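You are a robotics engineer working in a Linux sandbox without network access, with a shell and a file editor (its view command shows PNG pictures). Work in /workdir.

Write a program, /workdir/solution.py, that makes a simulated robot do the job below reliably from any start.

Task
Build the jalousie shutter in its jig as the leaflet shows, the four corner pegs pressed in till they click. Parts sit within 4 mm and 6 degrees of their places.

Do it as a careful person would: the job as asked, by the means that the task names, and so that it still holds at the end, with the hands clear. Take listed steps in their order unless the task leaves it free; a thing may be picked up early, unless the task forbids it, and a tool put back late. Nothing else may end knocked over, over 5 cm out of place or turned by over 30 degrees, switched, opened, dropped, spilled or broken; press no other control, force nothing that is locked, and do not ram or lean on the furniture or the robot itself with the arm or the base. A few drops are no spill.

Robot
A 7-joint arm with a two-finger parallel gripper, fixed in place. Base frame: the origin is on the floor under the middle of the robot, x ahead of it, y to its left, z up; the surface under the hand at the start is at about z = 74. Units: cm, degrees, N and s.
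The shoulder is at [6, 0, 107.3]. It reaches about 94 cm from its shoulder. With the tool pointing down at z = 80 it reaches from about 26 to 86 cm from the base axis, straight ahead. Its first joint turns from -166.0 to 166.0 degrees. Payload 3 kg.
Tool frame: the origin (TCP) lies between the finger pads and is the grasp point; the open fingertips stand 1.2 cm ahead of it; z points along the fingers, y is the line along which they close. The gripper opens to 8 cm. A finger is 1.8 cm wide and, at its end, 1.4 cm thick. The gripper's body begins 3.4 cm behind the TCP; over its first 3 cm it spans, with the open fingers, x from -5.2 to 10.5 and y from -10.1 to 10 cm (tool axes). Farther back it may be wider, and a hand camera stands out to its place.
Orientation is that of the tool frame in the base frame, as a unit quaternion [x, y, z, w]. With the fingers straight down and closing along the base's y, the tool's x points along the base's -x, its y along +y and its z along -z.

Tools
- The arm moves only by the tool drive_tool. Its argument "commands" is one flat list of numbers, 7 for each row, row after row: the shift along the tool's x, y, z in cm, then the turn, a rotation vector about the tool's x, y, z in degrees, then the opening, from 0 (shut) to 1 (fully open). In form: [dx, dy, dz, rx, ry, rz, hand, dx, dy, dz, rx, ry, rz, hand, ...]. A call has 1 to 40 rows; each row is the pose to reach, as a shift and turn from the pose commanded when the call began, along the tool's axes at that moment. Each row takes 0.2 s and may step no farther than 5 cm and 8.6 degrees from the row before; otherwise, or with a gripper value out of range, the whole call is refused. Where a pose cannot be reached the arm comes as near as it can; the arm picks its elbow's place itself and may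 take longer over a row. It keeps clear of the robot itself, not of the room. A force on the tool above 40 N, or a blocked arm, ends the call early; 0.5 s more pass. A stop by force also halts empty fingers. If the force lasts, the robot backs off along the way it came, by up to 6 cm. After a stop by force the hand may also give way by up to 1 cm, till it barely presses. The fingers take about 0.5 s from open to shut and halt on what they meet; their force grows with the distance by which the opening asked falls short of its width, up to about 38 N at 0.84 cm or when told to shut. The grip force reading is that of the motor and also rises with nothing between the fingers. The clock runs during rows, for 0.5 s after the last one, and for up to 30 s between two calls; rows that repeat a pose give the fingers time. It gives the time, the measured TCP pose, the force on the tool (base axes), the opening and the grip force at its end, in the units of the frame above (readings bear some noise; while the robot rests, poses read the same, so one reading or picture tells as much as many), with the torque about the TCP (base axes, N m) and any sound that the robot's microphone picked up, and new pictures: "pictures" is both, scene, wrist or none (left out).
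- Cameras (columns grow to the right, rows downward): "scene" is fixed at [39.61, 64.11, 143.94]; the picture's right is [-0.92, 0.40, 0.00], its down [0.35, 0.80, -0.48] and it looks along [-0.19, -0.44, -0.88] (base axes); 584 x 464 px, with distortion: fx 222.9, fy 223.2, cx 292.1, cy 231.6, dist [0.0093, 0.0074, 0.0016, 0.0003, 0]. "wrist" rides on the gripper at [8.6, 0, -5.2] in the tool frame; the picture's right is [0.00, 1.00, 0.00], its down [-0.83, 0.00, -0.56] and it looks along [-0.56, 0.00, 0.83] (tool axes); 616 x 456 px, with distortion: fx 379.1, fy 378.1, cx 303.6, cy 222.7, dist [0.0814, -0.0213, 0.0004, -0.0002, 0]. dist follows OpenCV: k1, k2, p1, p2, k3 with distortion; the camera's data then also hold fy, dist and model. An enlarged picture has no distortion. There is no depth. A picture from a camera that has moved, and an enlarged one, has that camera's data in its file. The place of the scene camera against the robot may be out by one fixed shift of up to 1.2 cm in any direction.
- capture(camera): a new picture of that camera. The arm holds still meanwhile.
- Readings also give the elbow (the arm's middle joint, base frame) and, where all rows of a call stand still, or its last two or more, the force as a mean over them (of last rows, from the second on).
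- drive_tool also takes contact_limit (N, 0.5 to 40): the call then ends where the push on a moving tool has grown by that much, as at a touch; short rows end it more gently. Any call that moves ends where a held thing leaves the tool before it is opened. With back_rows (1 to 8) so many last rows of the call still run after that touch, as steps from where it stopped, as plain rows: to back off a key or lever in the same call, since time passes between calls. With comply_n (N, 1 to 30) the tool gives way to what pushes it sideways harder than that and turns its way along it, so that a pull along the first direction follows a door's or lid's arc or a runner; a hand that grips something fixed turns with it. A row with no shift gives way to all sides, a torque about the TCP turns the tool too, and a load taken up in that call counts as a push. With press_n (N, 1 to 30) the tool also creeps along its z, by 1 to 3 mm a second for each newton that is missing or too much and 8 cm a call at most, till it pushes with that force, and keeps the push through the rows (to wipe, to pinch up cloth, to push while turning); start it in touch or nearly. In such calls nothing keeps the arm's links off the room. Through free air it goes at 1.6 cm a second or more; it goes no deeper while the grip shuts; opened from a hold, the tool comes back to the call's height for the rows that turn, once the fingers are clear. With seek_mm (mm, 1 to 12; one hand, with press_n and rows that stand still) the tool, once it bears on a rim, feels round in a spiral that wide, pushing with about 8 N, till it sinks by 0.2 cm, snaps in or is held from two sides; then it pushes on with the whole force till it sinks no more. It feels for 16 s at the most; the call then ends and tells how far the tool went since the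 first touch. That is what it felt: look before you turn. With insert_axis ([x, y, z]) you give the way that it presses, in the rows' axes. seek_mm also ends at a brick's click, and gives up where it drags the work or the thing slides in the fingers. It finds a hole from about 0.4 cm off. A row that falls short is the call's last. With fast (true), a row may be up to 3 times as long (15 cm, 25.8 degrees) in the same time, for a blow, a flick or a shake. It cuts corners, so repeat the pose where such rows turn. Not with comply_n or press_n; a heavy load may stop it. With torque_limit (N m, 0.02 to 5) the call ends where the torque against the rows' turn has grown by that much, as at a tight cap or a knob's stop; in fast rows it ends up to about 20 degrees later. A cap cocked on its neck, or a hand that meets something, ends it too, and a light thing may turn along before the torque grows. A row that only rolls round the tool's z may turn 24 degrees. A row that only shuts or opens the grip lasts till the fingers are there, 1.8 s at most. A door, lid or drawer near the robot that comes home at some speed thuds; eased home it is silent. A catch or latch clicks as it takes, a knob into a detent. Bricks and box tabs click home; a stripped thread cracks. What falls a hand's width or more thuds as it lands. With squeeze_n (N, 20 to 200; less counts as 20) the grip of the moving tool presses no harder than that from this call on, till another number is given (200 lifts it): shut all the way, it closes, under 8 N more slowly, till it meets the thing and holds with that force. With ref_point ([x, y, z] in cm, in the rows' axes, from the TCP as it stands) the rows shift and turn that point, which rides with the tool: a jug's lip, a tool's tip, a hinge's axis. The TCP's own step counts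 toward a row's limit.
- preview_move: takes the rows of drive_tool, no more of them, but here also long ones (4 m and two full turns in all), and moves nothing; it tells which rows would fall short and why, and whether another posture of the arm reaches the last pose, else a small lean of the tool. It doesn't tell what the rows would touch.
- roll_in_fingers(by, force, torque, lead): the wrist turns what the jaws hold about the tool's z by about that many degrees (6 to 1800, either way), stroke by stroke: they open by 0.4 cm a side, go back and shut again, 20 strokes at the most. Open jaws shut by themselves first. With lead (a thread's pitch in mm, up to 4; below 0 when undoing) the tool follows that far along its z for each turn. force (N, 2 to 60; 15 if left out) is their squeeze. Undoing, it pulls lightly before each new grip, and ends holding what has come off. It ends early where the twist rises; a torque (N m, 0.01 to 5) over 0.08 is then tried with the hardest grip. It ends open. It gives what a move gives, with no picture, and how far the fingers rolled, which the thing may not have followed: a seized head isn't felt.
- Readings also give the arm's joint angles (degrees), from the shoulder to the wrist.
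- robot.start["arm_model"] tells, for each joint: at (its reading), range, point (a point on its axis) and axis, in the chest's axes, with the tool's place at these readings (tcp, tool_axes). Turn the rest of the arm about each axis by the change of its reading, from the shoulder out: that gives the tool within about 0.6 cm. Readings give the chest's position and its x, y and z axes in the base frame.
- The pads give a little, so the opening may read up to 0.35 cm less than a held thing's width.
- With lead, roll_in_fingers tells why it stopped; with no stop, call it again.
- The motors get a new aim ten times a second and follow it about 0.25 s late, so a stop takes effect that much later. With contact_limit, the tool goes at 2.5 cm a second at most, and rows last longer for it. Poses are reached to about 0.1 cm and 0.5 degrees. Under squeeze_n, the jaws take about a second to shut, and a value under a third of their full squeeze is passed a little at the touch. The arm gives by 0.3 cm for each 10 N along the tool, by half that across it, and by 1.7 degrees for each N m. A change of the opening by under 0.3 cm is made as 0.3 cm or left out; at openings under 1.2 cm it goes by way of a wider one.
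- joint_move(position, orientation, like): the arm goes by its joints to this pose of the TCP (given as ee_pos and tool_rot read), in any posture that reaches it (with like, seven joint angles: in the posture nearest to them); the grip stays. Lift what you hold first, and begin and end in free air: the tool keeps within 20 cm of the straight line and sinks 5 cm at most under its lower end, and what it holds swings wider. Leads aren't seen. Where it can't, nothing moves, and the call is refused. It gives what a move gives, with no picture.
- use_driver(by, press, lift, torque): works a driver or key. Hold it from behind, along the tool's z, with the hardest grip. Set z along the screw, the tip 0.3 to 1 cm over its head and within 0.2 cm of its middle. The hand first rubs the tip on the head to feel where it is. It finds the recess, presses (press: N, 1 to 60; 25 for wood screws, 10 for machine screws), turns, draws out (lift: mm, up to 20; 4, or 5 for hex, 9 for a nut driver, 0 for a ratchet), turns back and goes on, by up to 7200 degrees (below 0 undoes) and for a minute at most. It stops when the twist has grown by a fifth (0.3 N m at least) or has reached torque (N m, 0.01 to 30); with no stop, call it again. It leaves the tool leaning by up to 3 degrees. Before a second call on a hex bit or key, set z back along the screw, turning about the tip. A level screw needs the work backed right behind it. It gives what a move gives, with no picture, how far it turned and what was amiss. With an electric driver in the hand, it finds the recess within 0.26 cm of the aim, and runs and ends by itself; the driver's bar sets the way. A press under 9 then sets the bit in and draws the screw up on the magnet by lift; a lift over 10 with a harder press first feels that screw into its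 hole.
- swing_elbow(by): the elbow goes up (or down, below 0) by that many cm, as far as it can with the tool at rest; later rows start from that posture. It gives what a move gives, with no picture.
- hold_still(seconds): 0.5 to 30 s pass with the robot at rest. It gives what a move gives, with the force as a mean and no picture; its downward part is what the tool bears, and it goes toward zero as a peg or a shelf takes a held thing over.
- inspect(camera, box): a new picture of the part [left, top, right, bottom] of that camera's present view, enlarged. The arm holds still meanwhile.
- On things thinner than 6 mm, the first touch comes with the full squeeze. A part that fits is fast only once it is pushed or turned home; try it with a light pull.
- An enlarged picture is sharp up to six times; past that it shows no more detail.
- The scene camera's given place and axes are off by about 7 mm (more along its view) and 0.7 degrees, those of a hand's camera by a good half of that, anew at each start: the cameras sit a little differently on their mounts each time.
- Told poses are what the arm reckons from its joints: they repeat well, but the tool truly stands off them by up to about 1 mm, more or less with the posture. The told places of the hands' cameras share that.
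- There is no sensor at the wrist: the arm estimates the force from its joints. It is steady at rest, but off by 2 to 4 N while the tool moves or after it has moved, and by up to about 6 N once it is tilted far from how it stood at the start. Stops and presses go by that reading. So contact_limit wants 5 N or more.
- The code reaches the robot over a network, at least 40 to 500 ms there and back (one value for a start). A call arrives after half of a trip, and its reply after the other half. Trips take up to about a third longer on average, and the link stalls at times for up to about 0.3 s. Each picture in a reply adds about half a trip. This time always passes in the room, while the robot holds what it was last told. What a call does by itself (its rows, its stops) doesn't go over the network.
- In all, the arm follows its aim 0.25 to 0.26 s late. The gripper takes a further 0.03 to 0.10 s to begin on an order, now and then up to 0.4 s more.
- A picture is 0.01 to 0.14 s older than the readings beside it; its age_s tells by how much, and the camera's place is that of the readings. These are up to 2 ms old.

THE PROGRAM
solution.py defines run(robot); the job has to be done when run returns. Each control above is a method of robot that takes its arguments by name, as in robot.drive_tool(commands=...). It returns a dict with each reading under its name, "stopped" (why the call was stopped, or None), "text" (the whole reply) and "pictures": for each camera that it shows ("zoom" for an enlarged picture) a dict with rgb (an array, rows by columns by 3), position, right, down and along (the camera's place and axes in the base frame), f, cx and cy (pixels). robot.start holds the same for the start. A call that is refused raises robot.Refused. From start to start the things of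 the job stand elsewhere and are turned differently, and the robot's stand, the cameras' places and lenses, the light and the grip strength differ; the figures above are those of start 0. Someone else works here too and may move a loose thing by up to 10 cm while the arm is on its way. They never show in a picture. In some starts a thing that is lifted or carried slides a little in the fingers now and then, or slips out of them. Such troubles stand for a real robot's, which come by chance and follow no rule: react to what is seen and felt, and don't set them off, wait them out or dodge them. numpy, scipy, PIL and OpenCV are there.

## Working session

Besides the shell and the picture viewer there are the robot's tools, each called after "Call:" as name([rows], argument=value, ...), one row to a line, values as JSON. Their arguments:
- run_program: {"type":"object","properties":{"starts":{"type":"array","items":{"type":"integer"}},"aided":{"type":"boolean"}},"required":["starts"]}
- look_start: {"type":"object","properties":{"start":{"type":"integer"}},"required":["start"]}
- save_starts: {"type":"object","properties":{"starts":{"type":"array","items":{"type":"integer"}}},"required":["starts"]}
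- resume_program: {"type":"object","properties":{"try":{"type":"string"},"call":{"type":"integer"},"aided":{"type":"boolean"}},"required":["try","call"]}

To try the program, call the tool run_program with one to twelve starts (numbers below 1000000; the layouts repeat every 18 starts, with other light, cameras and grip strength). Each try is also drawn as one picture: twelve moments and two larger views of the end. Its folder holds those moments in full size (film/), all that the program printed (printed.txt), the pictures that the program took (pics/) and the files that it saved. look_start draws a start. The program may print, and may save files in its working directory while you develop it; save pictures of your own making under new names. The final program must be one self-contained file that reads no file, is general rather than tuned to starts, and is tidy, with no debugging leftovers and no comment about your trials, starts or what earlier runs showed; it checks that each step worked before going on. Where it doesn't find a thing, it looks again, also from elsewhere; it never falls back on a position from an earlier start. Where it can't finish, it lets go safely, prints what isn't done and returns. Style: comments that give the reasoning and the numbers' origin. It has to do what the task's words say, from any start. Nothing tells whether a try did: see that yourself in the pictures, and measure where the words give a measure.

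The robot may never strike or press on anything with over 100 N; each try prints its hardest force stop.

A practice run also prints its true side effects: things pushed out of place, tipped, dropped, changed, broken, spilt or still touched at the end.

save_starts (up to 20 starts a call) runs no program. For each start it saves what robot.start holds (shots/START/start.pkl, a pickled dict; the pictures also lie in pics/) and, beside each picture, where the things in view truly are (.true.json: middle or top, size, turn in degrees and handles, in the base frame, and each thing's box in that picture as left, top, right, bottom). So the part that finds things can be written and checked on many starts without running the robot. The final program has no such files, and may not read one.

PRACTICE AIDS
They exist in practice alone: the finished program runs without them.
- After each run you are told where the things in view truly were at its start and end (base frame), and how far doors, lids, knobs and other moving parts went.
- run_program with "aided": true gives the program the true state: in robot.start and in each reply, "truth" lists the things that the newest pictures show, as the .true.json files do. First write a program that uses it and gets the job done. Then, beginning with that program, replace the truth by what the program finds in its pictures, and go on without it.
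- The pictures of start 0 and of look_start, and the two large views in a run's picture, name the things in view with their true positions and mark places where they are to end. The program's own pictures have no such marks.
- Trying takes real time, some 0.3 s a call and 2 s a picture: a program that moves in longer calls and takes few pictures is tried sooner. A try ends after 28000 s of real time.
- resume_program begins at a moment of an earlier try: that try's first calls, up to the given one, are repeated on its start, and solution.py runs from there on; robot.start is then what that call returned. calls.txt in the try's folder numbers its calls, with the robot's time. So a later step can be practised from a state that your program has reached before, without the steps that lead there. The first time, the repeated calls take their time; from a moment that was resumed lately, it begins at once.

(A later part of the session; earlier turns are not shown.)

```bash
cd /workdir && cat src/d_job.py
```

```text
# ---------------------------------------------------------------------------------------------
# The bench: what lies where
# ---------------------------------------------------------------------------------------------

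TABLE = 74.0
TALLEST = 6.2            # over the table: the pegs in their block, and the tallest thing at the start
SURE = 0.7               # true finds have a quality of about 0.9 and more, false ones under 0.65
LIKELY = 0.55            # enough for a thing that is expected at that very place
HOLDERS = {SLAT: 'rack', PEG: 'block'}


class Bench:
    def __init__(self, arm):
        self.arm, self.table = arm, TABLE
        self.jig, self.built, self.loose = None, [], []
        self.emptied = []        # holders with nothing left in them
        self.lost = []           # things as they were last seen, to be sought there
        self.seats = {SLAT: list(RACK_SEATS), PEG: list(BLOCK_SEATS)}       # the holders' filled ones
        self.area = None         # the sides of an outline within which there is surely table

    @property
    def fixed(self):
        return [self.jig, *self.built]

    @property
    def top(self):
        return max([self.table + TALLEST] + [thing.corners[:, 2].max() for thing in self.loose])

    def besides(self, *things):
        return [thing for thing in self.fixed + self.loose + self.emptied if thing not in things]

    def obstacles(self, *things):
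        """All but these things, and the table; it is set 0.2 low, as the fingertips may come nearer to it."""
        slab = Shape('table', None, [box((-99, 99), (-99, 99), (-9, -PLATE - 0.2))], None, [])
        return self.besides(*things) + [Thing(slab, self.jig.pose)]

    def known(self, name):
        return [thing for thing in self.loose if thing.shape.name == name]

    def placed(self, name):
        return [thing for thing in self.built if thing.shape.name == name]

    def unseen(self, kind):
        """How many parts of this kind aren't accounted for."""
        return KIT[kind] - len(self.placed(kind.name) + self.known(kind.name) + self.seats.get(kind, []))

    def left_in(self, holder, part):
        """The holder's filled seats, but for this part's."""
        return [seat for seat in self.seats[part.shape] if norm((holder.pose @ seat - part.pose)[:3, 3]) > 1]

    def lose(self, thing):
        self.loose.remove(thing)
        self.lost.append(thing)

    # -- Looking ---------------------------------------------------------------------------

    def look(self, pose):
        self.arm.asked = FULL_OPENING
        self.arm.travel(pose, self.top + 2.3, picture=True)
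        view = self.arm.view()
        self.arm.straighten(self.top)
        return view

    def look_at(self, point, distance, headings, leans=range(-25, 35, 5)):
        """Looks at a point of the jig's frame, as steeply as the arm can; headings are the jig's too."""
        for lean, heading in itertools.product(leans, headings):
            pose = self.jig.pose @ facing_down(heading, lean)
            pose[:3, 3] = apply(self.jig.pose, point) - pose[:3, :3] @ apply(CAMERA, distance * Z)
            if self.arm.reaches(pose):
                return self.look(pose)
        return self.look(self.arm.aim)

    def spot_jig(self):
        """Finds the jig in the scene picture, and makes sure of it with the hand camera. Gives that view."""
        robot, first, rest = self.arm.robot, self.arm.aim, shift(z=TABLE + PLATE)
        for swing in (0, -35, 35, -70):
            # Swung aside, the arm hides something else, and the hand camera sees another part of the table.
            views = [self.look(turn(z=swing) @ first)] if swing else []
            views.append(View((robot.capture(camera='scene') if swing else robot.start)['pictures']['scene']))
            for _, pose in itertools.chain(*(search(view, JIG, rest, (0, 0), 95, step=1.5, count=3)[:2] for view in views)):
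                away = pose[:2, 1] @ (pose[:2, 3] - self.arm.shoulder[:2]) > 0
                self.jig = Thing(JIG, at_height(pose @ turn(z=180 * (not away)), TABLE + PLATE))
                view = self.look_at((0, 0, 0), 36, [90])
                for _, pose in search(view, JIG, rest, self.jig.pose[:3, 3], 4, step=0.7, count=2):
                    # Till the camera is calibrated, the jig may seem up to 1.5 higher or lower than it is.
                    pose = best_nearby(view, JIG, pose, (*[span(1.5, 0.3)] * 3, [0], [0], span(2, 1)), 0.15)
                    pose = refine([view], JIG, pose, [1, 1, 1, 1, 1, 3])
                    dbg('spot', round(quality(view, JIG, pose), 2), loud=quality(view, JIG, pose) < 0.75)  #DBG
                    if quality(view, JIG, pose) > LIKELY:
                        yaw = bearing(self.jig.pose[:3, 0])
                        yaw += wrap(2 * (bearing(pose[:3, 0]) - yaw)) / 2
                        self.jig.pose = shift(*pose[:2, 3], TABLE + PLATE) @ turn(z=yaw)
                        return view
        raise Mishap('the jig is not to be seen')

    def explore(self):
        """Finds the jig, calibrates the hand camera on it and looks for the parts on either side."""
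        self.arm.mount = np.eye(4)
        views = [self.spot_jig(), self.look_at((30, 0, 0), 42, [80]), self.look_at((0, -3, 0), 35, [90], [15, 5])]
        views += [self.look(self.jig.pose @ shift(0, -4, 24) @ facing_down(heading)) for heading in (60, 160, 260)]
        views.append(self.look_at((-29, 0, 0), 44, [270]))
        self.arm.mount, self.jig.pose = calibrate(views, self.jig.pose)
        dbg('mount', offset(np.eye(4), self.arm.mount), 'jig', xyy(self.jig.pose))  #DBG
        if np.median([quality(view, JIG, self.jig.pose) for view in views]) < LIKELY:
            raise Mishap('the views of the jig do not agree')
        self.table = self.jig.pose[2, 3] - PLATE
        for view in (views[1], views[6], views[0], views[5]):
            view.pose, view.tool = view.told @ self.arm.mount, view.told @ inv(CAMERA)
            self.survey(view)
        self.area = ConvexHull(np.vstack([thing.corners[:, :2] for thing in self.besides()])).equations

    def track(self, thing, view, others, least=SURE):
        """Fits the thing anew near its last place, and tells whether it is there."""
        pose = refine([view], thing.shape, thing.pose, level_spread(thing.pose, 0.5, 0.1), others,
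                      (0.4, 0.3, 0.2, 0.1, 0.05, 0, 0))
        score = quality(view, thing.shape, pose, others)
        dbg('track', thing.shape.name, offset(thing.pose, pose), round(score, 2))  #DBG
        if score > least:
            thing.pose = pose
        return score > least

    def survey(self, view, kinds=(RAIL, STILE, STRIP)):
        """Forgets the loose things that this view shows to be gone, and looks for missing ones that stand on the table."""
        for thing in list(self.loose):
            others = self.besides(thing)
            if shown(view, thing.shape, thing.pose, others) > 0.8 and not self.track(thing, view, others):
                self.loose.remove(thing)
        wanted = [(holder_shape(kind, seats), 0.0, 1 - len(self.known(HOLDERS[kind])))
                  for kind, seats in self.seats.items() if seats]
        wanted += [(kind, kind.size[2] / 2, self.unseen(kind)) for kind in kinds]
        for shape, rest, count in wanted:
            if count < 1:
                continue
            # A holder that is partly empty differs from itself turned round.
            turns = 180 if shape in KIT or np.allclose(shape.corners.mean(0)[:2], 0) else 360
            hits = search(view, shape, shift(z=self.table + rest), self.jig.pose[:3, 3], 75, turns=turns, others=self.besides())
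            dbg('search', shape.name, [(round(q, 2), xyy(inv(self.jig.pose) @ p).round(1).tolist()) for q, p in hits if q > 0.5])  #DBG
            for score, pose in hits:
                thing, others = Thing(shape, pose), self.besides()
                if count and score > SURE and shown(view, shape, pose, others) > 0.8 and not overlaps(thing, others):
                    thing = slotted(thing, [view]) if shape is STILE else thing
                    if thing:
                        self.loose.append(thing)
                        count -= 1
        show('survey', view, self.loose)  #DBG

    def look_around(self, pose):
        self.survey(self.look_at((inv(self.jig.pose) @ pose)[:3, 3] * (1, 1, 0), 44, [90, 270]))

    def find_fallen(self, kind, near):
        """Looks from three sides for a part that may lie anyhow, and on anything, near this pose."""
        point = (inv(self.jig.pose) @ near)[:3, 3] * (1, 1, 0)
        # The hand stays on the side of the jig's near edge, away from the leaflet and the walls.
        heading = bearing(point - (0, -30, 0))
        views = [self.look_at(point, 38, [heading, heading + 180])]
        self.survey(views[0], ())
        for side in (-1, 1):
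            views.append(self.look_at(point, 33, heading + side * np.array([60, 45, 30]), range(-10, 35, 5)))
        score, pose = hunt(views, kind, at_height(near, self.table)[:3, 3], self.besides())
        dbg('hunt', kind.name, round(score, 2), None if pose is None else offset(self.jig.pose, pose), loud=True)  #DBG
        for view in views: show('hunt', view, self.besides() + [Thing(kind, pose)] * (pose is not None))  #DBG
        if score < LIKELY:
            return
        part = Thing(kind, pose)
        if kind in (SLAT, STRIP) and pose[2, 2] < 0:
            part.pose = pose @ turn(x=180)
        if kind is STILE and not part.roll():
            part = slotted(part, views)
        if part:
            self.loose.append(part)

    def find(self, name, kind):
        """The loose things of this name, one at least; kind is it, or stands in it."""
        places = [self.jig.pose @ shift(x, y) for x, y in itertools.product((0, 24, -24, 44, -44), (-12, 8))]
        for place in places:
            if not self.known(name):
                self.look_around(place)
        if not self.known(name) and name != kind.name:
            # The holder isn't filled as it should be, so its parts are sought one by one.
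            self.seats[kind] = []
            raise Mishap(f'the {name} is not to be seen')
        for place in places:
            if not self.known(name):
                self.find_fallen(kind, place)
        if not self.known(name):
            raise Mishap(f'no {name} is to be seen')
        return self.known(name)

    def seek(self, kind):
        """Looks for the parts of this kind, and for holders, where they were lost or let go."""
        self.lost += [self.arm.let_go] * bool(self.arm.let_go)
        self.arm.let_go = None
        while self.lost:
            thing = self.lost[-1]
            if kind not in HOLDERS or thing.shape.name in HOLDERS.values():
                self.look_around(thing.pose)
            if self.unseen(kind):
                self.find_fallen(kind, thing.pose)
            self.lost.pop()

    # -- Free room -------------------------------------------------------------------------

    def borne(self, frames, length):
        """Which of the jig's frames have the table, or at its height the plate, under this length along their x."""
        ends = apply_each(frames, np.array([-X, X]) * length / 2)
        middle = ends.mean(1)
        on_plate = (abs(middle[:, :2]) < (12, 7.5)).all(1)
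        on_table = (apply(self.jig.pose, 0.8 * ends + 0.2 * middle[:, None])[..., :2] @ self.area[:, :2].T + self.area[:, 2] < 0).all((1, 2))
        # The leaflet stands behind the jig, from y = 14 on.
        return np.where(middle[:, 2] < -PLATE / 2, on_table, on_plate) & (ends[..., 1].max(1) < 12.5)

    def room(self, frames, points, part):
        """For each frame, how near its points come to anything but the part."""
        points = apply_each(self.jig.pose @ frames, points).reshape(-1, 3)
        return np.min([thing.distance(points) for thing in self.besides(part)], axis=0).reshape(len(frames), -1).min(1)
```

```bash
cd /workdir && cat src/e_hands.py
```

```text
# ---------------------------------------------------------------------------------------------
# Taking, carrying and setting down
# ---------------------------------------------------------------------------------------------

class Grip:
    """How a kind of part is taken; in each list the best value comes first.

    offsets: from its middle toward the camera, which bring its far end into the picture.
    bites: how far the fingertips reach down from its top. plays: between each pad and the part.
    spread: how far it may sit off the planned place in the fingers, along its own axes.
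    proof: how much better the picture has to fit before it is believed to have turned in them.
    """

    def __init__(self, offsets, bites, plays, spread, proof=0.08):
        self.offsets, self.bites, self.plays, self.spread, self.proof = offsets, bites, plays, spread, proof


LONG = (0.2, 0.1, 0.3, 0.3, 2.0, 0.3)
GRIPS = {'rail': Grip((2.5, 3.5, 4.5, 1.5, 5.5, 0), (2.0, 1.3, 0.9), (0.5, 0.25), LONG),
         'stile': Grip((0, 1, -1, 2, -2, 3.5, 5, 7, 9, 11), (2.0, 1.3, 0.9), (0.5, 0.25), LONG),
         'cover strip': Grip((9, 10, 11, 8, 6.5, 5, 3, 1, 12.5), (0.85,), (0.5, 0.25), LONG),
         'slat': Grip((2, 3, 4, 5, 1, 0, 6), (1.85, 1.2), (0.2,), (0.05, 0.1, 0.15, 0.3, 1.0, 0.3)),
         # By its shank, with the head just over the pads. Their groove keeps it in line.
         'peg': Grip((0,), (3.3,), (0.8, 0.55), (0.05, 0.1, 0.15, 0.3, 0.3, 0.01), 0.25)}
ROOM = 0.3               # clearance that the hand should keep
CLOSE_FIT = (0.15, 0.1, 0.05, 0.02, 0.0, 0.0)


def fingertips_at(pose, heading=0.0, lean=0.0):
    """The tool over the pose's origin, with the lowest corner of its fingertips level with it."""
    height = FINGERTIP * np.cos(np.radians(lean)) + 0.9 * np.sin(np.radians(abs(lean)))
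    return pose @ shift(z=height) @ facing_down(heading, lean)


def grasps(part):
    """The ways to take the part as it lies: cost, the tool's pose in its frame, width and play."""
    grip, roll, (width, height) = GRIPS[part.shape.name], part.roll(), part.section()
    if part.shape is PEG and part.pose[2, 2] < 0.7:
        # A lying peg is taken with the fingers leaning toward its tip as far as the camera allows.
        frame = turn(z=bearing(part.pose[2, :3])) @ turn(y=90) @ turn(z=180)
        for lean, along in itertools.product((-28, -24, -20), (0.1, -0.4)):
            yield lean + 28 - along, fingertips_at(frame @ shift(along, 0, -0.45), 0, lean), SHANK_WIDTH, 0.6
        return
    width, plays = (SHANK_WIDTH if part.shape is PEG else width), ((0.5, 0.25) if roll % 180 else grip.plays)
    # A peg is round, so it can be taken from any side, but the pads' groove wants it upright.
    yaws, leans = (range(0, 360, 15), [0]) if part.shape is PEG else ((0, 180), range(-24, 25, 4))
    for yaw, lean, (a, along), (b, bite), (c, play) in itertools.product(
            yaws, leans, *map(enumerate, (grip.offsets, grip.bites, plays))):
        spot = turn(x=roll) @ turn(z=yaw) @ shift(-along, 0, height / 2 - min(bite, height - 0.12))
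        yield a + 5 * b + 2 * c + max(lean / 4, -lean / 2), fingertips_at(spot, 0, lean), width, play


class Hands:
    def __init__(self, arm, bench):
        self.arm, self.bench = arm, bench
        self.origin = None       # the pose from which the load was taken
        self.settled = None      # where it should sit in the fingers, but for small errors
        self.blocked = []        # poses of the tool where the fingers didn't get round a part
        self.told = np.eye(4)    # from true poses to those that the arm has to be told hereabouts

    def tool_for(self, place):
        """The pose to tell the arm that brings the load to this place in the jig's frame."""
        return self.told @ self.bench.jig.pose @ place @ inv(self.arm.load.pose)

    def cost(self, tool, opening, others):
        """Grows where the hand is cramped or the wrist strained; endless where it can't go."""
        strain = self.arm.strain(tool)
        room = clearance(tool, opening, others) if strain < np.inf else -1.0
        tries = sum(norm(tool[:3, 3] - pose[:3, 3]) < 1.5 and abs(tool[:3, 1] @ pose[:3, 1]) > 0.93 for pose in self.blocked)
        if room < -0.1 or tries > 1:
            return np.inf
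        return 40 * max(0.0, ROOM - room) + strain + 10 * tries

    def plan(self, part, places, holder=None):
        """The least cost of bringing the part to one of the places, with its grasp, width, play and place."""
        others = self.bench.obstacles(holder or part)
        if holder:
            # The next slat doesn't count: it stands loosely, and leans away from the finger.
            others.append(Thing(holder_shape(part.shape, self.bench.left_in(holder, part) * (part.shape is PEG)), holder.pose))
        best = (np.inf,)
        for cost, grasp, width, play in sorted(grasps(part), key=lambda way: way[0]):
            if cost < best[0]:
                cost += self.cost(part.pose @ grasp, width + 2 * play, others)
            for place in places:
                if cost < best[0]:
                    total = cost + self.cost(self.bench.jig.pose @ place @ grasp, width + 2 * play, others)
                    best = (total, grasp, width, play, place) if total < best[0] else best
        return best

    def take(self, parts, places_for, holder=None):
        """Lifts the handiest of the parts, which may stand in a holder. Gives the place to bring it to."""
        arm, bench, name = self.arm, self.bench, parts[0].shape.name
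        part, (cost, *way) = min(((part, self.plan(part, places_for(part.shape), holder)) for part in parts),
                                 key=lambda pair: pair[1][0] + 0.3 * norm(pair[0].pose[:3, 3] - bench.jig.pose[:3, 3]))
        source = holder or part
        if not way:
            self.drag(source)
            raise Mishap(f'the fingers could not get at the {name}')
        grasp, width, play, place = way
        dbg('plan', name, round(cost, 1), 'grasp', grasp[:3, 3], 'lean', tilt_and_heading(grasp), way[1:3], loud=cost > 7)  #DBG
        if holder:
            seat, left = inv(holder.pose) @ part.pose, bench.left_in(holder, part)
            rest = [Thing(holder_shape(part.shape, left), holder.pose)]

        def backed_off(distance):
            return shift(*(distance * way_out(part.pose @ grasp))) @ part.pose @ grasp

        arm.asked = width + 2 * play
        distance = max(2.5, norm(arm.over(backed_off(0), bench.top + 0.6) - backed_off(0)))
        arm.travel(backed_off(distance), bench.top + 2.3, exact=True, picture=True)
        view = arm.view()
        there = bench.track(source, view, bench.besides(source), LIKELY)
        if there and holder:
            part.pose, rest[0].pose = holder.pose @ seat, holder.pose
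            there = bench.track(part, view, bench.besides(holder) + rest, LIKELY)
        show('close', view, [source])  #DBG
        if not there:
            bench.lose(source)
            raise Mishap(f'the {name} is no longer where it was')
        arm.move(backed_off(distance - 0.6), exact=True)
        if arm.feel(backed_off(0), 6.0) > 0.25 or not -0.4 < arm.set_opening(0.0) - width < 0.3:
            self.blocked.append(backed_off(0))
            arm.set_opening(width + 2 * play)
            arm.withdraw(distance)
            bench.lose(source)
            raise Mishap(f'the fingers did not get round the {name}')
        bench.loose.remove(source)
        if holder:
            bench.seats[part.shape] = left
            (bench.loose if left else bench.emptied).extend(rest)
        self.lift(part, grasp)
        return place

    def lift(self, part, grasp):
        """Lifts the part that has been gripped so; if need be, it is put back as it is given here."""
        arm = self.arm
        arm.load = Thing(part.shape, inv(grasp))
        self.origin, self.settled, self.told = part.pose, arm.load.pose, np.eye(4)
        arm.withdraw(max(3.0, norm(arm.over(arm.aim, self.floor()) - arm.aim)), picture=True)
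        self.in_hand(arm.view())

    def floor(self):
        """The load is carried above this height. Held off its middle, its far end may sink."""
        return self.bench.top + 1.5 + 0.2 * abs(inv(self.arm.load.pose)[0, 3])

    def in_hand(self, view):
        """Measures how the load sits in the fingers, and tells how well the picture bears that out."""
        load, others = self.arm.load, self.bench.fixed
        shape, grip = load.shape, GRIPS[load.shape.name]
        last, settled = view.tool @ load.pose, view.tool @ self.settled
        spread = np.array(grip.spread)[[0, 2, 1, 3, 5, 4] if abs(load.pose[1, 2]) > 0.7 else slice(6)]      # held on its side
        pose = refine([view], shape, last, spread, others, CLOSE_FIT, settled)
        score = sharpness(view, shape, pose, others)
        dbg('tight', offset(settled, pose), round(score, 2))  #DBG
        # Between flat pads a part can only sink or be pushed up, and turn about them.
        pads, up = view.tool.copy(), way_out(view.tool)
        pads[:3, 0], pads[:3, 2] = np.cross(pads[:3, 1], up), up
        for along, swing, proof in ((0, 0, 0.06), (0.1, 20, grip.proof)):
            if score + proof < 1:
                slides = (span(along, 0.1), [0], np.arange(-1.8, 0.65, 0.1), [0], span(swing, 0.5), [0])
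                slid = best_nearby(view, shape, last, slides, 0.05, others, pads)
                slid = refine([view], shape, slid, spread, others, CLOSE_FIT)
                dbg('slid', offset(pads, slid @ inv(settled) @ pads), round(score, 2), round(sharpness(view, shape, slid, others), 2), loud=sharpness(view, shape, slid, others) > score + proof)  #DBG
                if sharpness(view, shape, slid, others) > score + proof:
                    pose, score, self.settled = slid, sharpness(view, shape, slid, others), inv(view.tool) @ slid
        show('held', view, [Thing(shape, pose)])  #DBG
        if score < 0.55: dbg('in hand', shape.name, round(score, 2), _N[1], loud=True)  #DBG
        load.pose = inv(view.tool) @ pose
        return score

    def measure(self, doubt, least=0.0):
        """Measures the load and the work in one picture. Gives the view, and the load's place in the jig.

        doubt: how much of the arm's own error may have changed since the last time.
        """
        arm, bench = self.arm, self.bench
        view = arm.view()
        view.pose, view.tool = inv(self.told) @ view.pose, inv(self.told) @ view.tool
        score = self.in_hand(view)
        before = view.pose  #DBG
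        self.told = self.told @ register(view, bench.fixed, [Thing(arm.load.shape, view.tool @ arm.load.pose)], doubt=doubt)
        dbg('register', offset(before, view.pose))  #DBG
        show('hover', view, bench.fixed + [Thing(arm.load.shape, view.tool @ arm.load.pose)])  #DBG
        if score < least:
            raise Mishap(f'the {arm.load.shape.name} does not sit in the fingers as it should')
        return view, inv(bench.jig.pose) @ view.tool @ arm.load.pose

    def carry(self, place, least=0.4):
        """Brings the load over this place of the jig's frame."""
        arm, jig = self.arm, self.bench.jig.pose
        self.told = np.eye(4)
        goal = arm.over(self.tool_for(place), self.floor())
        # A long part is turned in front of the jig's middle, so that it swings clear of the leaflet.
        vias = [shift(*(-(place[1, 3] + 6) * jig[:3, 1])) @ goal] * int(arm.load.shape.size[0] > 30 and place[1, 3] > -5)
        arm.travel(goal, self.floor(), *vias, step=3.0, picture=True, exact=True)
        self.measure(1.0, least)

    def line_up(self, place):
        """Brings the load to this place, from just above, till a picture shows it there. Gives that view."""
        for _ in range(3):
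            self.arm.move(self.tool_for(place), step=1.5, exact=True, picture=True)
            view, seen = self.measure(0.5, 0.4)
            corners = self.arm.load.shape.corners
            dbg('line up', offset(place, seen))  #DBG
            if abs(apply(seen, corners) - apply(place, corners)).max() < 0.3:
                break
        return view

    def release(self, opening):
        self.arm.set_opening(opening)
        self.arm.withdraw(3.0)

    def lower(self, place):
        """Brings the load to this place, and down till it touches."""
        self.carry(place, 0.0)
        goal = self.tool_for(place)
        self.arm.move(raised(goal, 3.0), exact=True, contact_limit=10)
        self.arm.feel(raised(goal, -0.2), 6.0)

    def set_down(self, place):
        self.lower(place)
        self.release(self.arm.reply['opening'] + 1.0)

    def put_back(self):
        self.set_down(inv(self.bench.jig.pose) @ self.origin)

    def poke(self, point, headings, leans=range(0, 25, 4)):
        """The best pose with shut fingertips on this point; it and the headings are in the jig's frame."""
        jig, others = self.bench.jig.pose, self.bench.obstacles()
        poses = [(abs(lean), fingertips_at(jig @ shift(*point), heading, lean)) for heading in headings for lean in leans]
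        return min(poses, key=lambda way: way[0] + self.cost(raised(way[1], 0.5), 0.0, others))[1]

    # -- Parts that lie awkwardly ----------------------------------------------------------

    def touch(self, tool, above):
        """Comes down on this pose with shut fingers from so far above. Gives how far short it touched."""
        self.arm.asked = 0.0
        self.arm.travel(raised(tool, above), self.bench.top + 2.3, exact=True)
        return self.arm.feel(tool, 6.0)

    def scoop(self, slat, places):
        """Takes a slat that has fallen flat by its faces. Gives the one of the places to bring it to.

        It is lifted by its edges and laid like a seesaw on the posts at one end of the jig. With the
        hand leaning outward, one fingertip tips it onto the rail, and the other finger raises it.
        A site is a frame between the inner top edges of these posts, with x outward.
        """
        arm, jig, others = self.arm, self.bench.jig.pose, self.bench.obstacles(slat)
        grasp, lean, stages = fingertips_at(shift(-0.8)), 28, []
        for angle in (45, 45, 50, 56, 63, 72, 90):
            # At this angle to the pads, the slat has its raised edge on one, 1.9 up, and its face at the other's tip.
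            sin, cos = np.sin(np.radians(angle)), np.cos(np.radians(angle))
            grasped = (1.9 + 0.65 * cos) / sin
            opening = grasped * cos + 0.65 * sin if stages else 4.4
            tip = shift(-1.27, 0, FRAME - POST) @ turn(y=lean - angle) @ shift(3.8 - grasped, 0, 0.65) @ turn(y=angle)
            stages.append((opening, tip @ shift(opening / 2)))

        def cost(site, yaw, place):
            return self.cost(jig @ site @ stages[0][1] @ turn(z=yaw) @ grasp, 4.4, others) + self.cost(jig @ place @ grasp, 1.0, others)

        sites = [turn(z=yaw) @ shift(17.1, 0, POST) for yaw in (180, 0)]
        site, yaw, place = min(itertools.product(sites, (90, -90), places), key=lambda way: cost(*way))
        dbg('scoop', round(cost(site, yaw, place), 1), xyy(site), yaw, loud=True)  #DBG
        if cost(site, yaw, place) > 15:
            raise Mishap('there is no room to scoop up the slat')
        seesaw = site @ shift(0.6, 0, 0.3)
        self.set_down(self.take([slat], lambda shape: [seesaw @ turn(z=way) @ turn(x=-slat.roll()) for way in (90, -90)]))
        tools = [self.told @ jig @ site @ stage @ turn(z=yaw) @ grasp for _, stage in stages]
        arm.asked = stages[0][0]
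        arm.travel(raised(tools[0], 3.0), self.bench.top + 0.5, exact=True)
        if arm.feel(tools[0], 6.0) < 0.3:
            for tool, (arm.asked, _) in zip(tools, stages):
                arm.drive([tool] * 2)
                show('scoop', arm.view(), [])  #DBG
            if 0.3 < arm.set_opening(0.0) < 0.9:
                self.lift(Thing(SLAT, jig @ raised(seesaw, 1.6) @ turn(z=yaw)), raised(grasp, -0.4))
                return place
        self.release(stages[0][0])
        raise Mishap('the fingers did not get round the slat')

    def drag(self, thing):
        """Slides a thing that the fingers can't get at into the open, with the shut fingertips on its top."""
        arm, bench, jig, length = self.arm, self.bench, self.bench.jig.pose, thing.shape.size[0]
        if thing.shape.name not in GRIPS or thing.shape is PEG:
            return bench.lose(thing)
        (width, height), frame = thing.section(), inv(jig) @ thing.pose @ turn(x=thing.roll())
        outline = np.array(list(itertools.product(np.linspace(-0.5, 0.5, 25) * length, (-width / 2, width / 2), [0])))
        flanks = np.array([(x, side * (width / 2 + 1), 0.1) for x in (-2, 0, 2) for side in (-1, 1)])

        def merit(step):
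            frames = np.array([shift(*(share * step)) @ frame for share in (0.25, 0.5, 0.75, 1)])
            free = bench.room(frames, outline, thing).min() > -0.1 and bench.borne(frames[-1:] @ shift(z=-height / 2), length)[0]
            remote = max(0.0, norm((jig @ frames[-1])[:2, 3] - arm.shoulder[:2]) - 72)
            return 5 * free + min(2.0, bench.room(frames[-1:], flanks, thing)[0]) - 0.1 * norm(step) - 0.3 * remote

        step = max((turn(z=angle)[:3, 0] * distance for angle in range(0, 360, 15) for distance in (2, 3.5, 5, 8)), key=merit)
        heading = bearing(frame[:3, 0])
        spots = [apply(frame, (x, 0, height / 2)) for x in sorted(np.linspace(-0.38, 0.38, 9) * length, key=abs)]
        tools = [self.poke(spot, (heading, heading + 180)) for spot in spots]
        tool = next((tool for tool in tools if self.cost(raised(tool, 0.5), 0.0, bench.obstacles()) < 8), None)
        bench.lose(thing)
        dbg('drag', thing.shape.name, xyy(frame), step, merit(step), tool is not None, loud=True)  #DBG
        if tool is not None and 0.15 < self.touch(raised(tool, -0.5), 2.0) < 0.8:
            shares = np.r_[np.zeros(10), np.linspace(0, 1, int(norm(step) / 0.3)), 1, 1]
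            arm.press([shift(*(share * jig[:3, :3] @ step)) @ arm.aim for share in shares], 15.0)
        arm.withdraw(3.0)

    def stand_up(self, part):
        """Rolls a long part that lies on its side or back by a quarter turn toward its feet.

        It is set on its edge, tilted past its balance, and let go. Over the table the hand is too wide
        to tilt so far, so this is done across the top of a rail or stile. A site is a frame under
        that edge, with x the way that the part rolls; the hand leans that way too.
        """
        arm, bench, jig = self.arm, self.bench, self.bench.jig.pose
        (width, height), length = part.section(), part.shape.size[0]
        if part.shape.name == 'stile' and part.roll() != 180:
            # At 21 degrees to the jig its body fits between the rails, and it rolls on its laps' inner edges.
            edge, sites = 0.0, [turn(z=yaw) @ shift(-1.2, 0, FRAME) for yaw in (69, 111, -69, -111)]
        else:
            edge, sites = width / 2, [inv(jig) @ thing.pose @ turn(z=yaw) @ shift(x, 0, FRAME / 2)
                                      for thing in bench.besides(part) if thing.shape.name in ('rail', 'stile') and thing.pose[2, 2] > 0.999
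                                      for yaw in (0, 180) for x in np.arange(5, thing.shape.size[0] - 7, 3) - thing.shape.size[0] / 2]
        outline = np.array(list(itertools.product(np.linspace(-1, height + 1, 5), np.linspace(-0.5, 0.5, 25) * length, [0.6])))
        tilt = max(30.0, np.degrees(np.arctan2(edge, height / 2)) + 7)
        places = [site @ turn(y=tilt) @ shift(-edge, 0, height / 2) @ turn(z=yaw) @ turn(x=-part.roll())
                  for site in sites if site[1, 3] + 20 * site[1, 0] < 20 and bench.room(site[None], outline, part)[0] > 0.45 for yaw in (90, -90)]
        # Of a part on its side, the top has to trail, and so rises as it rolls.
        places = [place for place in places if place[2, 2] > 0 or part.roll() == 180 or part.shape is STRIP]
        place = self.take([part], lambda shape: places)
        dbg('stand up', part.shape.name, part.roll(), round(tilt), len(places), xyy(place), loud=True)  #DBG
        self.lower(place)
        show('roll', arm.view(), [])  #DBG
        arm.unload()
        # The part sinks with the lower finger, which draws away from under it.
        start, ahead = arm.aim, way_out(arm.aim) * (1, 1, 0) / np.sin(np.radians(tilt))
        for share in np.linspace(0.2, 1, 5):
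            arm.asked = width + 4 * share
            arm.drive([shift(*(share * ahead)) @ start] * 2)
            show('roll', arm.view(), [])  #DBG
        arm.withdraw(5.0)
```

```bash
cd /workdir && cat src/f_build.py
```

```text
# ---------------------------------------------------------------------------------------------
# Building
# ---------------------------------------------------------------------------------------------

# How far over its seat a long part's ends pass the posts' tops, and from how far over it down it is
# hemmed in on the inner side too: a rail by the jig's ridge, a stile by the rails' middles.
ENTRIES = {RAIL: (POST, 0.3), STILE: (POST - FRAME / 2, FRAME / 2), STRIP: (POST - FRAME, 0.0)}
# Where a slat can be let go: how far out of its slot, and at what lean. Where the hand has no room to
# bring it deep, it is stood steeper into the slots' mouths, and slides home from there.
SLAT_RELEASES = ((0.8, 40), (1.4, 40), (2.0, 40), (2.8, 38), (3.1, 36), (3.2, 33), (3.3, 30), (3.35, 28), (3.45, 26))
SPARE_TRIES = 10         # for each kind of part


class Builder:
    def __init__(self, robot):
        self.arm = Arm(robot)
        self.bench = Bench(self.arm)
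        self.hands = Hands(self.arm, self.bench)

    def slot(self, k):
        """The seat in the k-th pair of slots, as the two stiles really lie."""
        ends = sorted((apply(inv(self.bench.jig.pose) @ stile.pose, (SLOTS[k], 0, 0))
                       for stile in self.bench.placed('stile')), key=lambda end: end[1])
        x, y, _ = np.mean(ends, axis=0)
        return shift(x, y, SLOT_LEVEL) @ turn(z=bearing(ends[1] - ends[0]) - 90) @ turn(y=SLOT_LEAN) @ turn(z=90)

    def open_seats(self, kind):
        """The places in the jig that still want a part of this kind, in the order of filling."""
        if kind is RAIL:
            # Against the posts, so that the stiles have all the play between the rails.
            seats = [shift(end * (HOLE_X + 0.04), 0, FRAME / 2) @ turn(z=90) for end in (-1, 1)]
        elif kind is SLAT:
            seats = [self.slot(k) for k in range(len(SLOTS))]
        elif kind is PEG:
            seats = [shift(end * HOLE_X, side * HOLE_Y, FRAME + 1.0 - 1.5) for side in (1, -1) for end in (-1, 1)]
        else:
            seats = [shift(0, side * HOLE_Y, FRAME / 2 if kind is STILE else FRAME + 0.5) for side in (1, -1)]
        filled = [(inv(self.bench.jig.pose) @ thing.pose)[:2, 3] for thing in self.bench.placed(kind.name)]
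        return [seat for seat in seats if all(norm(seat[:2, 3] - spot) > 1.3 for spot in filled)]

    def fetch(self, kind, places_for):
        """Takes a part of this kind: one that lies about, or else one from either end of its holder."""
        bench = self.bench
        if bench.seats.get(kind) and not bench.known(kind.name):
            holder = bench.find(HOLDERS[kind], kind)[0]
            return self.hands.take([Thing(kind, holder.pose @ bench.seats[kind][end]) for end in (0, -1)], places_for, holder)
        parts = bench.find(kind.name, kind)
        for part in parts:
            if part.roll() and kind is SLAT:
                return self.hands.scoop(part, places_for(SLAT))
            if part.roll() and kind is not PEG:
                self.hands.stand_up(part)
                raise Mishap(f'the {kind.name} had fallen over and had to be turned')
        return self.hands.take(parts, places_for)

    def inspect(self, shape, place, distance, leans=range(-25, 35, 5)):
        """A view of the part at this place in the jig, with the camera set right by the work that it shows."""
        heading = tilt_and_heading(inv(self.bench.jig.pose) @ self.arm.aim)[1]
        view = self.bench.look_at(place[:3, 3], distance, [heading, heading + 180], leans)
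        register(view, self.bench.fixed, [Thing(shape, self.bench.jig.pose @ place)])
        return view

    # -- Rails, stiles and cover strips ----------------------------------------------------

    def lay(self, kind):
        """Lays a long part between the posts."""
        arm, bench, hands = self.arm, self.bench, self.hands

        def places_for(shape):
            seats = self.open_seats(kind)
            if kind is STILE:
                return [seat for seat in seats if shape is SLOTTED[-np.sign(seat[1, 3])]]
            return [seats[0], seats[0] @ turn(z=180)]

        seat = self.fetch(kind, places_for)
        shape, home = arm.load.shape, bench.jig.pose @ seat
        inward, far = -seat[:3, 3] * (1, 1, 0) / norm(seat[:2, 3]), -np.sign(arm.load.pose[0, 0])
        # It is first held inward and back from its seat, where the picture shows the corner beside it.
        back = -far * seat[:3, 0] * (shape.size[0] / 2 - abs(inv(arm.load.pose)[0, 3]) - 5)
        hands.carry(shift(*(6 * inward + back)) @ seat)
        if not any(self.enter(seat, *ENTRIES[kind], inward, far) for _ in range(3)):
            raise Mishap(f'the {shape.name} does not go into its place')
        hands.release(shape.size[1] + 1.0)
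        view = self.inspect(shape, seat, 13 + 0.7 * shape.size[0])
        pose = refine([view], shape, home, [0.3, 0.3, 0.3, 1, 1, 1], bench.fixed)
        dbg('check', shape.name, offset(home, pose), round(quality(view, shape, pose, bench.fixed), 2), loud=norm(offset(home, pose)[:3]) > 0.2 or quality(view, shape, pose, bench.fixed) < 0.8)  #DBG
        show('check', view, bench.fixed + [Thing(shape, pose)])  #DBG
        if quality(view, shape, pose, bench.fixed) < LIKELY or not seated(shape, pose, home):
            raise Mishap(f'the {shape.name} does not lie in its place')
        bench.built.append(Thing(shape, refine([view], shape, home, [0.1, 0.1, 0.01, 0.01, 0.01, 0.3], bench.fixed)))

    def enter(self, seat, entry, ledge, inward, far):
        """Brings the held long part into its seat, or else out again. Tells which.

        There is too little play to drop it straight in. So its far end dips in first and slides
        to the end wall, the near end follows, and then it slides to the side walls and down.
        """
        arm, hands, shape = self.arm, self.hands, self.arm.load.shape
        pivot = shift(far * shape.size[0] / 2, 0, POST + 0.2 - entry - seat[2, 3])

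        def place(lengthwise, outward, height, pitch):
            return shift(*(-outward * inward)) @ seat @ shift(far * lengthwise, 0, height) @ pivot @ turn(y=far * pitch) @ inv(pivot)

        # The arm gives 0.15 for 10 N, so aiming 0.1 to 0.2 past a wall or ledge holds the part against it.
        wall, inside, pressed = 0.2, max(entry - 1.0, ledge - 0.25), ledge - 0.15
        stages = np.array([(-0.4, -0.4, entry + 0.6, 5), (-0.4, -0.4, inside, 5), (wall, -0.4, inside, 5),
                           (wall, -0.4, max(inside, pressed), 0), (0, -0.4, pressed, 0), (0, wall, pressed, 0),
                           (0, wall, max(ledge - 0.5, 0), 0), (0, 0.02, 0.1, 0), (0, 0.02, -0.05, 0)])
        hands.line_up(place(*stages[0]))
        rows = []
        for start, end in zip(stages, stages[1:]):
            count = int(norm((end - start) / (0.5, 0.5, 0.5, 1.2))) + 1
            rows += [hands.tool_for(place(*(start + (end - start) * min(1, k / count)))) for k in range(1, count + 2)]
        through = arm.drive(rows[:39] + rows[-1:], contact_limit=20, pictures='wrist')
        for wiggle in (0.15, 0.3, None):
            _, seen = hands.measure(0.3)
            dbg('down', through, offset(seat, seen), arm.reply['force'], arm.reply['torque'], loud=not (through and seated(shape, seen, seat)))  #DBG
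            if seated(shape, seen, seat):
                return True
            if wiggle:
                level = at_height(hands.tool_for(seat), arm.aim[2, 3])
                circle = [shift(wiggle * np.cos(a), wiggle * np.sin(a)) @ level for a in np.linspace(0, 4 * np.pi, 17)]
                arm.press(circle + [level] * 3, 8, pictures='wrist')
        arm.move(raised(arm.aim, entry + 2.5), step=1.0, picture=True)
        hands.measure(1.0)
        return False

    # -- Slats -----------------------------------------------------------------------------

    def slide_slat(self, kind):
        arm, bench, hands = self.arm, self.bench, self.hands
        seat = self.open_seats(SLAT)[0]

        def slat_at(out, lean, aside=0.0):
            return seat @ shift(0, -aside, out - 1.9) @ turn(x=lean - SLOT_LEAN) @ shift(z=1.9)

        steepest = slat_at(*SLAT_RELEASES[-1])
        way = inv(steepest) @ self.fetch(SLAT, lambda shape: [steepest, steepest @ turn(z=180)])

        def room(release):
            tools = [hands.tool_for(slat_at(out, release[1]) @ way) for out in np.arange(release[0], 7.5, 0.3)]
            return min(0.25, *(clearance(tool, 2.0, bench.obstacles()) for tool in tools)) - (not arm.reaches(tools[0]))

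        hands.carry(slat_at(7.5, max(SLAT_RELEASES, key=room)[1]) @ way)
        for _ in range(3):
            out, lean = max(SLAT_RELEASES, key=room)
            dbg('slat', out, lean)  #DBG
            hands.line_up(slat_at(5.0, lean, -0.1) @ way)
            # Its lower edge meets the slots' ramps just short of the lips, and follows them in.
            goal = hands.tool_for(slat_at(out, lean) @ way)
            arm.move(hands.tool_for(slat_at(3.9, lean, 0.06) @ way), goal, step=0.5, contact_limit=15, picture=True)
            _, seen = hands.measure(0.3)
            ends = apply(inv(seat) @ seen, [(-7.9, 0, -1.9), (7.9, 0, -1.9)])
            dbg('short', offset(arm.pose, goal), arm.reply['force'], ends.ravel(), loud=ends[:, 2].max() + 1.9 > out + 0.2)  #DBG
            if ends[:, 2].max() + 1.9 < max(out + 0.3, 3.0):
                break
            arm.withdraw(3.0, picture=True)
            hands.measure(1.0)
        else:
            raise Mishap('the slat does not go into its slots')
        hands.release(2.0)
        self.seat_slat(seat)

    def seat_slat(self, seat):
        """Sees that the slat which stands in these slots is at their bottom, and pushes it if not."""
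        arm, bench, home = self.arm, self.bench, self.bench.jig.pose @ seat
        for _ in range(3):
            view = bench.look_at(seat[:3, 3], 25, [90, 270])
            register(view, bench.fixed)
            pose = best_nearby(view, SLAT, home, ([0], [0], np.arange(0, 3.7, 0.1), [0], span(12, 1), [0]), 0.04, bench.fixed)
            pose = refine([view], SLAT, pose, [0.2, 0.04, 0.3, 3, 2, 0.5], bench.fixed, CLOSE_FIT)
            tops = apply(inv(home) @ pose, [(-7.9, 0, 1.9), (7.9, 0, 1.9)])
            dbg('slat check', offset(home, pose), round(quality(view, SLAT, pose, bench.fixed), 2), loud=norm(offset(home, pose)[:3]) > 0.25 or quality(view, SLAT, pose, bench.fixed) < 0.65)  #DBG
            show('slat', view, bench.fixed + [Thing(SLAT, pose)])  #DBG
            if quality(view, SLAT, pose, bench.fixed) < 0.45:
                break
            if tops[:, 2].max() < 1.9 + 0.35:
                bench.built.append(Thing(SLAT, home))
                return
            # Its higher end is pushed along the slot till the fingertips are level with the frame's top.
            along = np.clip(-20 * offset(home, pose)[4] / 7.9, -4, 4)
            goal = self.hands.poke(apply(seat, (along, 0, 1.9)) * (1, 1, 0) + FRAME * Z, (0, 180))
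            arm.asked = 0.0
            arm.travel(shift(*((tops[:, 2].max() - 1.0) * home[:3, 2])) @ goal, bench.top + 2.3)
            dbg('push', arm.feel(goal, 10), loud=True)  #DBG
            arm.withdraw(3.0)
        raise Mishap('the slat does not lie in its slots')

    # -- Pegs ------------------------------------------------------------------------------

    def press_peg(self, kind):
        arm, bench, hands = self.arm, self.bench, self.hands
        seat, jig = self.open_seats(PEG)[0], bench.jig.pose
        strip = min(bench.placed(STRIP.name), key=lambda thing: thing.distance([(jig @ seat)[:3, 3]])[0])
        # The peg slides in freely till it is 2.3 out. That far it is brought in the fingers.
        place = self.fetch(PEG, lambda shape: [raised(seat, 2.25) @ turn(z=yaw) for yaw in range(0, 360, 45)])
        hands.carry(place)
        for _ in range(3):
            view = hands.line_up(at_height(place, seat[2, 3] + SHANK + 0.6))
            strip.pose = refine([view], STRIP, strip.pose, [0.05, 0.05, 0.01, 0.01, 0.01, 0.2],
                                bench.besides(strip) + [Thing(PEG, view.tool @ arm.load.pose)], CLOSE_FIT)
            holes = apply(inv(jig) @ strip.pose, [(-HOLE_X, 0, 0), (HOLE_X, 0, 0)])
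            place[:2, 3] = min(holes, key=lambda hole: norm(hole - seat[:3, 3]))[:2]
            goal = hands.tool_for(place)
            arm.move(raised(goal, SHANK - 2.25 + 0.35), exact=True)
            short = arm.feel(goal, 10)
            dbg('peg', round(short, 2), arm.reply['force'], loud=short > 0.5)  #DBG
            if short > 1.6:
                arm.press([arm.aim] * 8, 10, seek_mm=4)
                dbg('seek', offset(arm.pose, goal), arm.reply['text'].split('\n')[-3:], loud=True)  #DBG
            # A peg that has hit the rim may have been pushed up between the pads, so its own place counts.
            _, seen = hands.measure(0.3)
            dbg('peg in', offset(place, seen))  #DBG
            if seen[2, 3] < place[2, 3] + 1.2:
                break
            arm.move(raised(arm.aim, 2.5), step=1.5, picture=True)
            hands.measure(1.0)
        else:
            raise Mishap('the peg does not go into its hole')
        arm.set_opening(2.6)
        arm.move(raised(arm.aim, 4.5), step=1.5)
        self.seat_peg(at_height(place, seat[2, 3]))

    def seat_peg(self, seat):
        """Presses the peg that stands in this hole with the shut fingertips till it clicks."""
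        arm, bench, home = self.arm, self.bench, self.bench.jig.pose @ seat
        heading = tilt_and_heading(inv(bench.jig.pose) @ arm.aim)[1]
        for _ in range(3):
            goal = self.hands.told @ self.hands.poke(apply(seat, 2.9 * Z), (heading, heading + 90, heading - 90))
            out = self.hands.touch(raised(goal, -0.2), SHANK + 0.2) - 0.2
            clicked = 'snap' in arm.reply['text']
            dbg('touch', out, arm.reply['force'])  #DBG
            # Push fits take 6 to 30 N.
            for force in (22, 26, 30):
                if out > -0.1 and not clicked:
                    arm.press([arm.aim] * 10, force)
                    clicked = 'snap' in arm.reply['text']
                    dbg('press', force, offset(goal, arm.pose), arm.reply['force'], clicked, loud=force > 22)  #DBG
            arm.move(raised(arm.pose, 3), step=1.5)
            view = self.inspect(PEG, seat, 18, [10, 0, 20])
            pose = refine([view], PEG, home, [0.05, 0.05, 0.5, 0.1, 0.1, 0.1], bench.fixed)
            dbg('peg check', offset(home, pose), round(quality(view, PEG, pose, bench.fixed), 2), clicked, loud=not clicked or quality(view, PEG, pose, bench.fixed) < 0.7)  #DBG
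            show('peg', view, bench.fixed + [Thing(PEG, pose)])  #DBG
            if clicked or (quality(view, PEG, pose, bench.fixed) > SURE and offset(home, pose)[2] < 0.15):
                bench.built.append(Thing(PEG, home))
                return
        raise Mishap('the peg does not click home')

    # -- The leaflet's steps ---------------------------------------------------------------

    def recover(self, kind):
        """After a mishap: empties the hand, and finds out where the parts of this kind have got to."""
        bench = self.bench
        self.arm.straighten(bench.top)
        if self.arm.load:
            self.hands.put_back()
        bench.seek(kind)
        # A part that turns out to be in a seat, or well on its way into one, stays there.
        for part, seat in itertools.product(bench.known(kind.name), self.open_seats(kind)):
            place = inv(bench.jig.pose @ seat) @ part.pose
            foot = apply(place, -part.shape.size[2] / 2 * Z)
            if kind in HOLDERS and norm(foot[:2]) < 0.5 and foot[2] < 1.2 and place[2, 2] > 0.9:
                bench.lose(part)
                (self.seat_slat if kind is SLAT else self.seat_peg)(seat)
            elif kind not in HOLDERS and not part.roll() and seated(part.shape, place, np.eye(4)):
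                bench.loose.remove(part)
                bench.built.append(part)

    def fit_all(self, kind, fit):
        """Fits all parts of this kind, and tells whether it could."""
        mishaps, troubled = 0, False
        while self.open_seats(kind) and mishaps <= SPARE_TRIES:
            try:
                if troubled:
                    self.recover(kind)
                else:
                    step_begins(self, kind)  #DBG
                    fit(kind)
                self.arm.let_go, troubled = None, False
            except Mishap as mishap:
                print(f'Looking again, as {mishap}.')
                dbg('MISHAP', 't', self.arm.reply['time_s'], 'pic', _N[1], 'at', xyy(inv(self.bench.jig.pose) @ self.arm.pose), loud=True)  #DBG
                mishaps, troubled = mishaps + 1, True
        return not self.open_seats(kind)

    def build(self):
        for spare in (2, 1, 0):
            try:
                self.bench.explore() if not RESUME else load_state(self)  #DBG
                break  #DBG
                self.bench.explore()
                break
            except Mishap:
                if not spare:
                    raise
        for kind, fit in ((RAIL, self.lay), (STILE, self.lay), (SLAT, self.slide_slat), (STRIP, self.lay), (PEG, self.press_peg)):
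            if not self.fit_all(kind, fit):
                raise Mishap(f'the tries for the {kind.name}s are used up')

    def leave(self):
        """Sets down what is still held, takes the hand clear, and gives what the last look shows undone."""
        arm, bench = self.arm, self.bench
        undone = [f'{count - len(bench.placed(kind.name))} {kind.name}(s) not fitted'
                  for kind, count in KIT.items() if len(bench.placed(kind.name)) < count]
        try:
            if arm.load:
                self.hands.put_back()
            if bench.built:
                view = bench.look_at((0, 0, 2), 33, [90, 270])
                register(view, bench.fixed)
                show('last', view, bench.fixed)  #DBG
                dbg('last', [round(sharpness(view, part.shape, part.pose, bench.besides(part), 0.2), 2) for part in bench.built], loud=True)  #DBG
                undone += [f'a {part.shape.name} not seen in its place' for part in bench.built
                           if shown(view, part.shape, part.pose, bench.besides(part)) > 0.8
                           and sharpness(view, part.shape, part.pose, bench.besides(part), 0.2) < 0.4]
        except Mishap as mishap:
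            undone.append(str(mishap))
            if arm.load:
                # It is let go where it stands, but not before it rests on something.
                arm.feel(at_height(arm.aim, bench.table), 6.0)
                self.hands.release(arm.reply['opening'] + 1.0)
        return undone


def seated(shape, pose, seat):
    """Whether a long part lies in its seat; on a post or a ridge, an end would be 0.3 or more too high."""
    ends = apply(inv(seat) @ pose, [(-shape.size[0] / 2, 0, 0), (shape.size[0] / 2, 0, 0)])
    return abs(ends[:, 1:]).max() < 0.28 and abs(ends[:, 0].mean()) < 0.35


def run(robot):
    builder = Builder(robot)
    try:
        builder.build()
    except Mishap as mishap:
        print(f'Giving up, as {mishap}.')
    except _Stop: return  #DBG
    undone = builder.leave()
    print('Not done: ' + '; '.join(undone) + '.' if undone else 'The shutter is built and its four pegs are home.')
    dbg('end', builder.arm.reply['time_s'], round(time.process_time()), loud=True)  #DBG
```

```bash
cd /workdir && python3 dev/build.py && cat dev/hooks.py && cat dev/build.py
```

```text
1889 lines

# ---- dev hooks ----
import pickle, time, base64
np.set_printoptions(precision=2, suppress=True, linewidth=200)
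_LOG = open('log.txt', 'w')
_N = [0, 0]
def dbg(*a, loud=False):
    print(*a, file=_LOG, flush=True)
    if loud: print(*a)
def log_call(arm, goal, options):
    r = arm.reply; _N[0] += 1
    snd = [l for l in r['text'].split('\n') if not l.startswith(('mean force','time_s','ee_pos','tool_rot','force','torque','opening','grip_force','joint','elbow','chest','picture'))]
    dbg(f"  t={r['time_s']:.1f}", np.array(r['ee_pos']), 'miss', offset(arm.pose, goal), 'F', r['force'], 'op', r['opening'], r['grip_force'],
        'j', np.round(r['joint angles']).astype(int), {k: v for k, v in options.items()}, r['stopped'] or '', snd or '')
def overlay(view, items, s=1.5, others=()):
    im = cv2.resize(view.rgb, None, fx=s, fy=s, interpolation=cv2.INTER_CUBIC)
    for k, (shape, pose) in enumerate(items):
        e = view.visible(shape, pose, list(others) + [Thing(*it) for j, it in enumerate(items) if j != k])
        if not len(e): continue
        _, _, m, f, sc = view.match(e, pose, 0.03); good = f & (abs(m) < 0.9 + 0.03 * sc)
        for u, g in zip(view.project(apply(pose, e[:, :3]))[0], good):
            u = (u + 0.5) * s - 0.5; cv2.circle(im, (int(round(u[0])), int(round(u[1]))), 1, (0, 255, 0) if g else (255, 0, 255), -1)
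    return im
def show(tag, view, things):
    _N[1] += 1; name = f'o{_N[1]:03d}_{tag}'.replace(' ', '_')
    cv2.imwrite(name + '.jpg', overlay(view, [(t.shape, t.pose) for t in things])[:, :, ::-1], [cv2.IMWRITE_JPEG_QUALITY, 85])
    pickle.dump(dict(rgb=cv2.imencode('.png', view.rgb)[1], told=view.told, pose=view.pose, focal=view.focal, centre=view.centre, dist=view.dist, tool=view.tool, opening=view.opening,
                     things=[(t.shape.name, t.pose) for t in things]), open(name + '.pkl', 'wb'))
    dbg('  [', name, ']')
def xyy(p): return np.r_[p[:3, 3], bearing(p[:3, 0])]
RESUME=None; STOP=99; BEFORE={}
_NAMES={'RAIL':RAIL,'STRIP':STRIP,'SLAT':SLAT,'PEG':PEG,'JIG':JIG,'S1':SLOTTED[1],'S-1':SLOTTED[-1],'S0':STILE}
class _Stop(Exception): pass
_STEP=[0]
def step_begins(b,kind):
    k=len(b.bench.built); n=b.bench; names={id(v):k for k,v in _NAMES.items()}
    f=lambda ts:[(names.get(id(t.shape),t.shape.name),t.pose) for t in ts]
    pickle.dump(dict(k=k,t=b.arm.reply['time_s'],jig=n.jig.pose,built=f(n.built),loose=f(n.loose),emptied=f(n.emptied),mount=b.arm.mount,shifts=b.arm.camera_shifts,seats=[n.seats[SLAT],n.seats[PEG]],
        area=n.area,aim=b.arm.aim,asked=b.arm.asked,shoulder=b.arm.shoulder),open(f'state{_STEP[0]:02d}.pkl','wb'))
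    dbg('=== step',k,kind.name,b.arm.reply['time_s'],'state',_STEP[0]); _STEP[0]+=1
    if k>=STOP: raise _Stop()
    if BEFORE.get(k): BEFORE[k].pop(0)(b)
def load_state(b):
    d=pickle.loads(base64.b64decode(RESUME)); b.bench.table=d['jig'][2,3]-PLATE
    n=b.bench; n.jig=Thing(JIG,d['jig']); n.seats={SLAT:d['seats'][0],PEG:d['seats'][1]}
    f=lambda ts:[Thing(_NAMES[k] if k in _NAMES else holder_shape(SLAT if k=='rack' else PEG,n.seats[SLAT if k=='rack' else PEG]),p) for k,p in ts]
    n.built,n.loose,n.emptied=f(d['built']),f(d['loose']),f(d.get('emptied',[])); a=b.arm; a.mount,a.camera_shifts,a.aim,a.asked,a.shoulder=d['mount'],d['shifts'],d['aim'],d['asked'],d['shoulder']
    n.area=d['area'] if d['area'].ndim==2 else ConvexHull(d['area'][:,0]).equations
def drop(kind, place, roll=0):
    """dev: takes a part of this kind and lets it go at a jig-frame pose"""
    def go(b):
        b.fetch(kind, lambda shape: [place, place @ turn(z=180)])
        b.arm.travel(b.hands.tool_for(place), b.hands.floor())
        b.arm.set_opening(7.0); b.arm.withdraw(3)
        raise Mishap('it was dropped on purpose')
    return go

def zoom(arm, view, points, tag):
    uv=view.project(np.array(points))[0]; c=uv.mean(0); h=min(220,max(abs(uv-c).max()+15,40))
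    c=np.clip(c,(h*1.35,h),(616-h*1.35,456-h))
    r=arm.robot.inspect(camera='wrist',box=[int(c[0]-h*1.35),int(c[1]-h),int(c[0]+h*1.35),int(c[1]+h)])
    p=r['pictures']['zoom']; dbg('zoom',{k:(v if k!='rgb' else np.shape(v)) for k,v in p.items()})
    v=View({**p,'position':p['position']-np.median(arm.camera_shifts,axis=0)},arm.mount); v.tool,v.opening=view.tool,view.opening
    show(tag,v,[])
import sys, glob, re
final='final' in sys.argv
s=''.join(open(f).read() for f in sorted(glob.glob('/workdir/src/*.py')))
if final:
    s=''.join(l for l in s.splitlines(True) if not l.rstrip().endswith('#DBG'))
else:
    s+=open('/workdir/dev/hooks.py').read()
    for a in sys.argv[1:]:
        if a.startswith('R:'):
            import base64,pickle
            run,k=a[2:].split(':'); d=glob.glob(f'/workdir/runs/{run}' + ('' if '_' in run else '_*'))[0]; raw=open(f'{d}/state{int(k):02d}.pkl','rb').read(); t=pickle.loads(raw)['t']
            print('resume',d.split('/')[-1],[l for l in open(d+'/calls.txt') if abs(float(l.split()[1])-t)<0.11])
            s+=f'\nRESUME={base64.b64encode(raw)!r}\n'; continue
        s+='\n'+(open(a).read() if a.endswith('.py') else a)+'\n'
open('/workdir/solution.py','w').write(s.rstrip()+'\n')
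compile(s,'solution.py','exec'); print(len(s.splitlines()),'lines')
```

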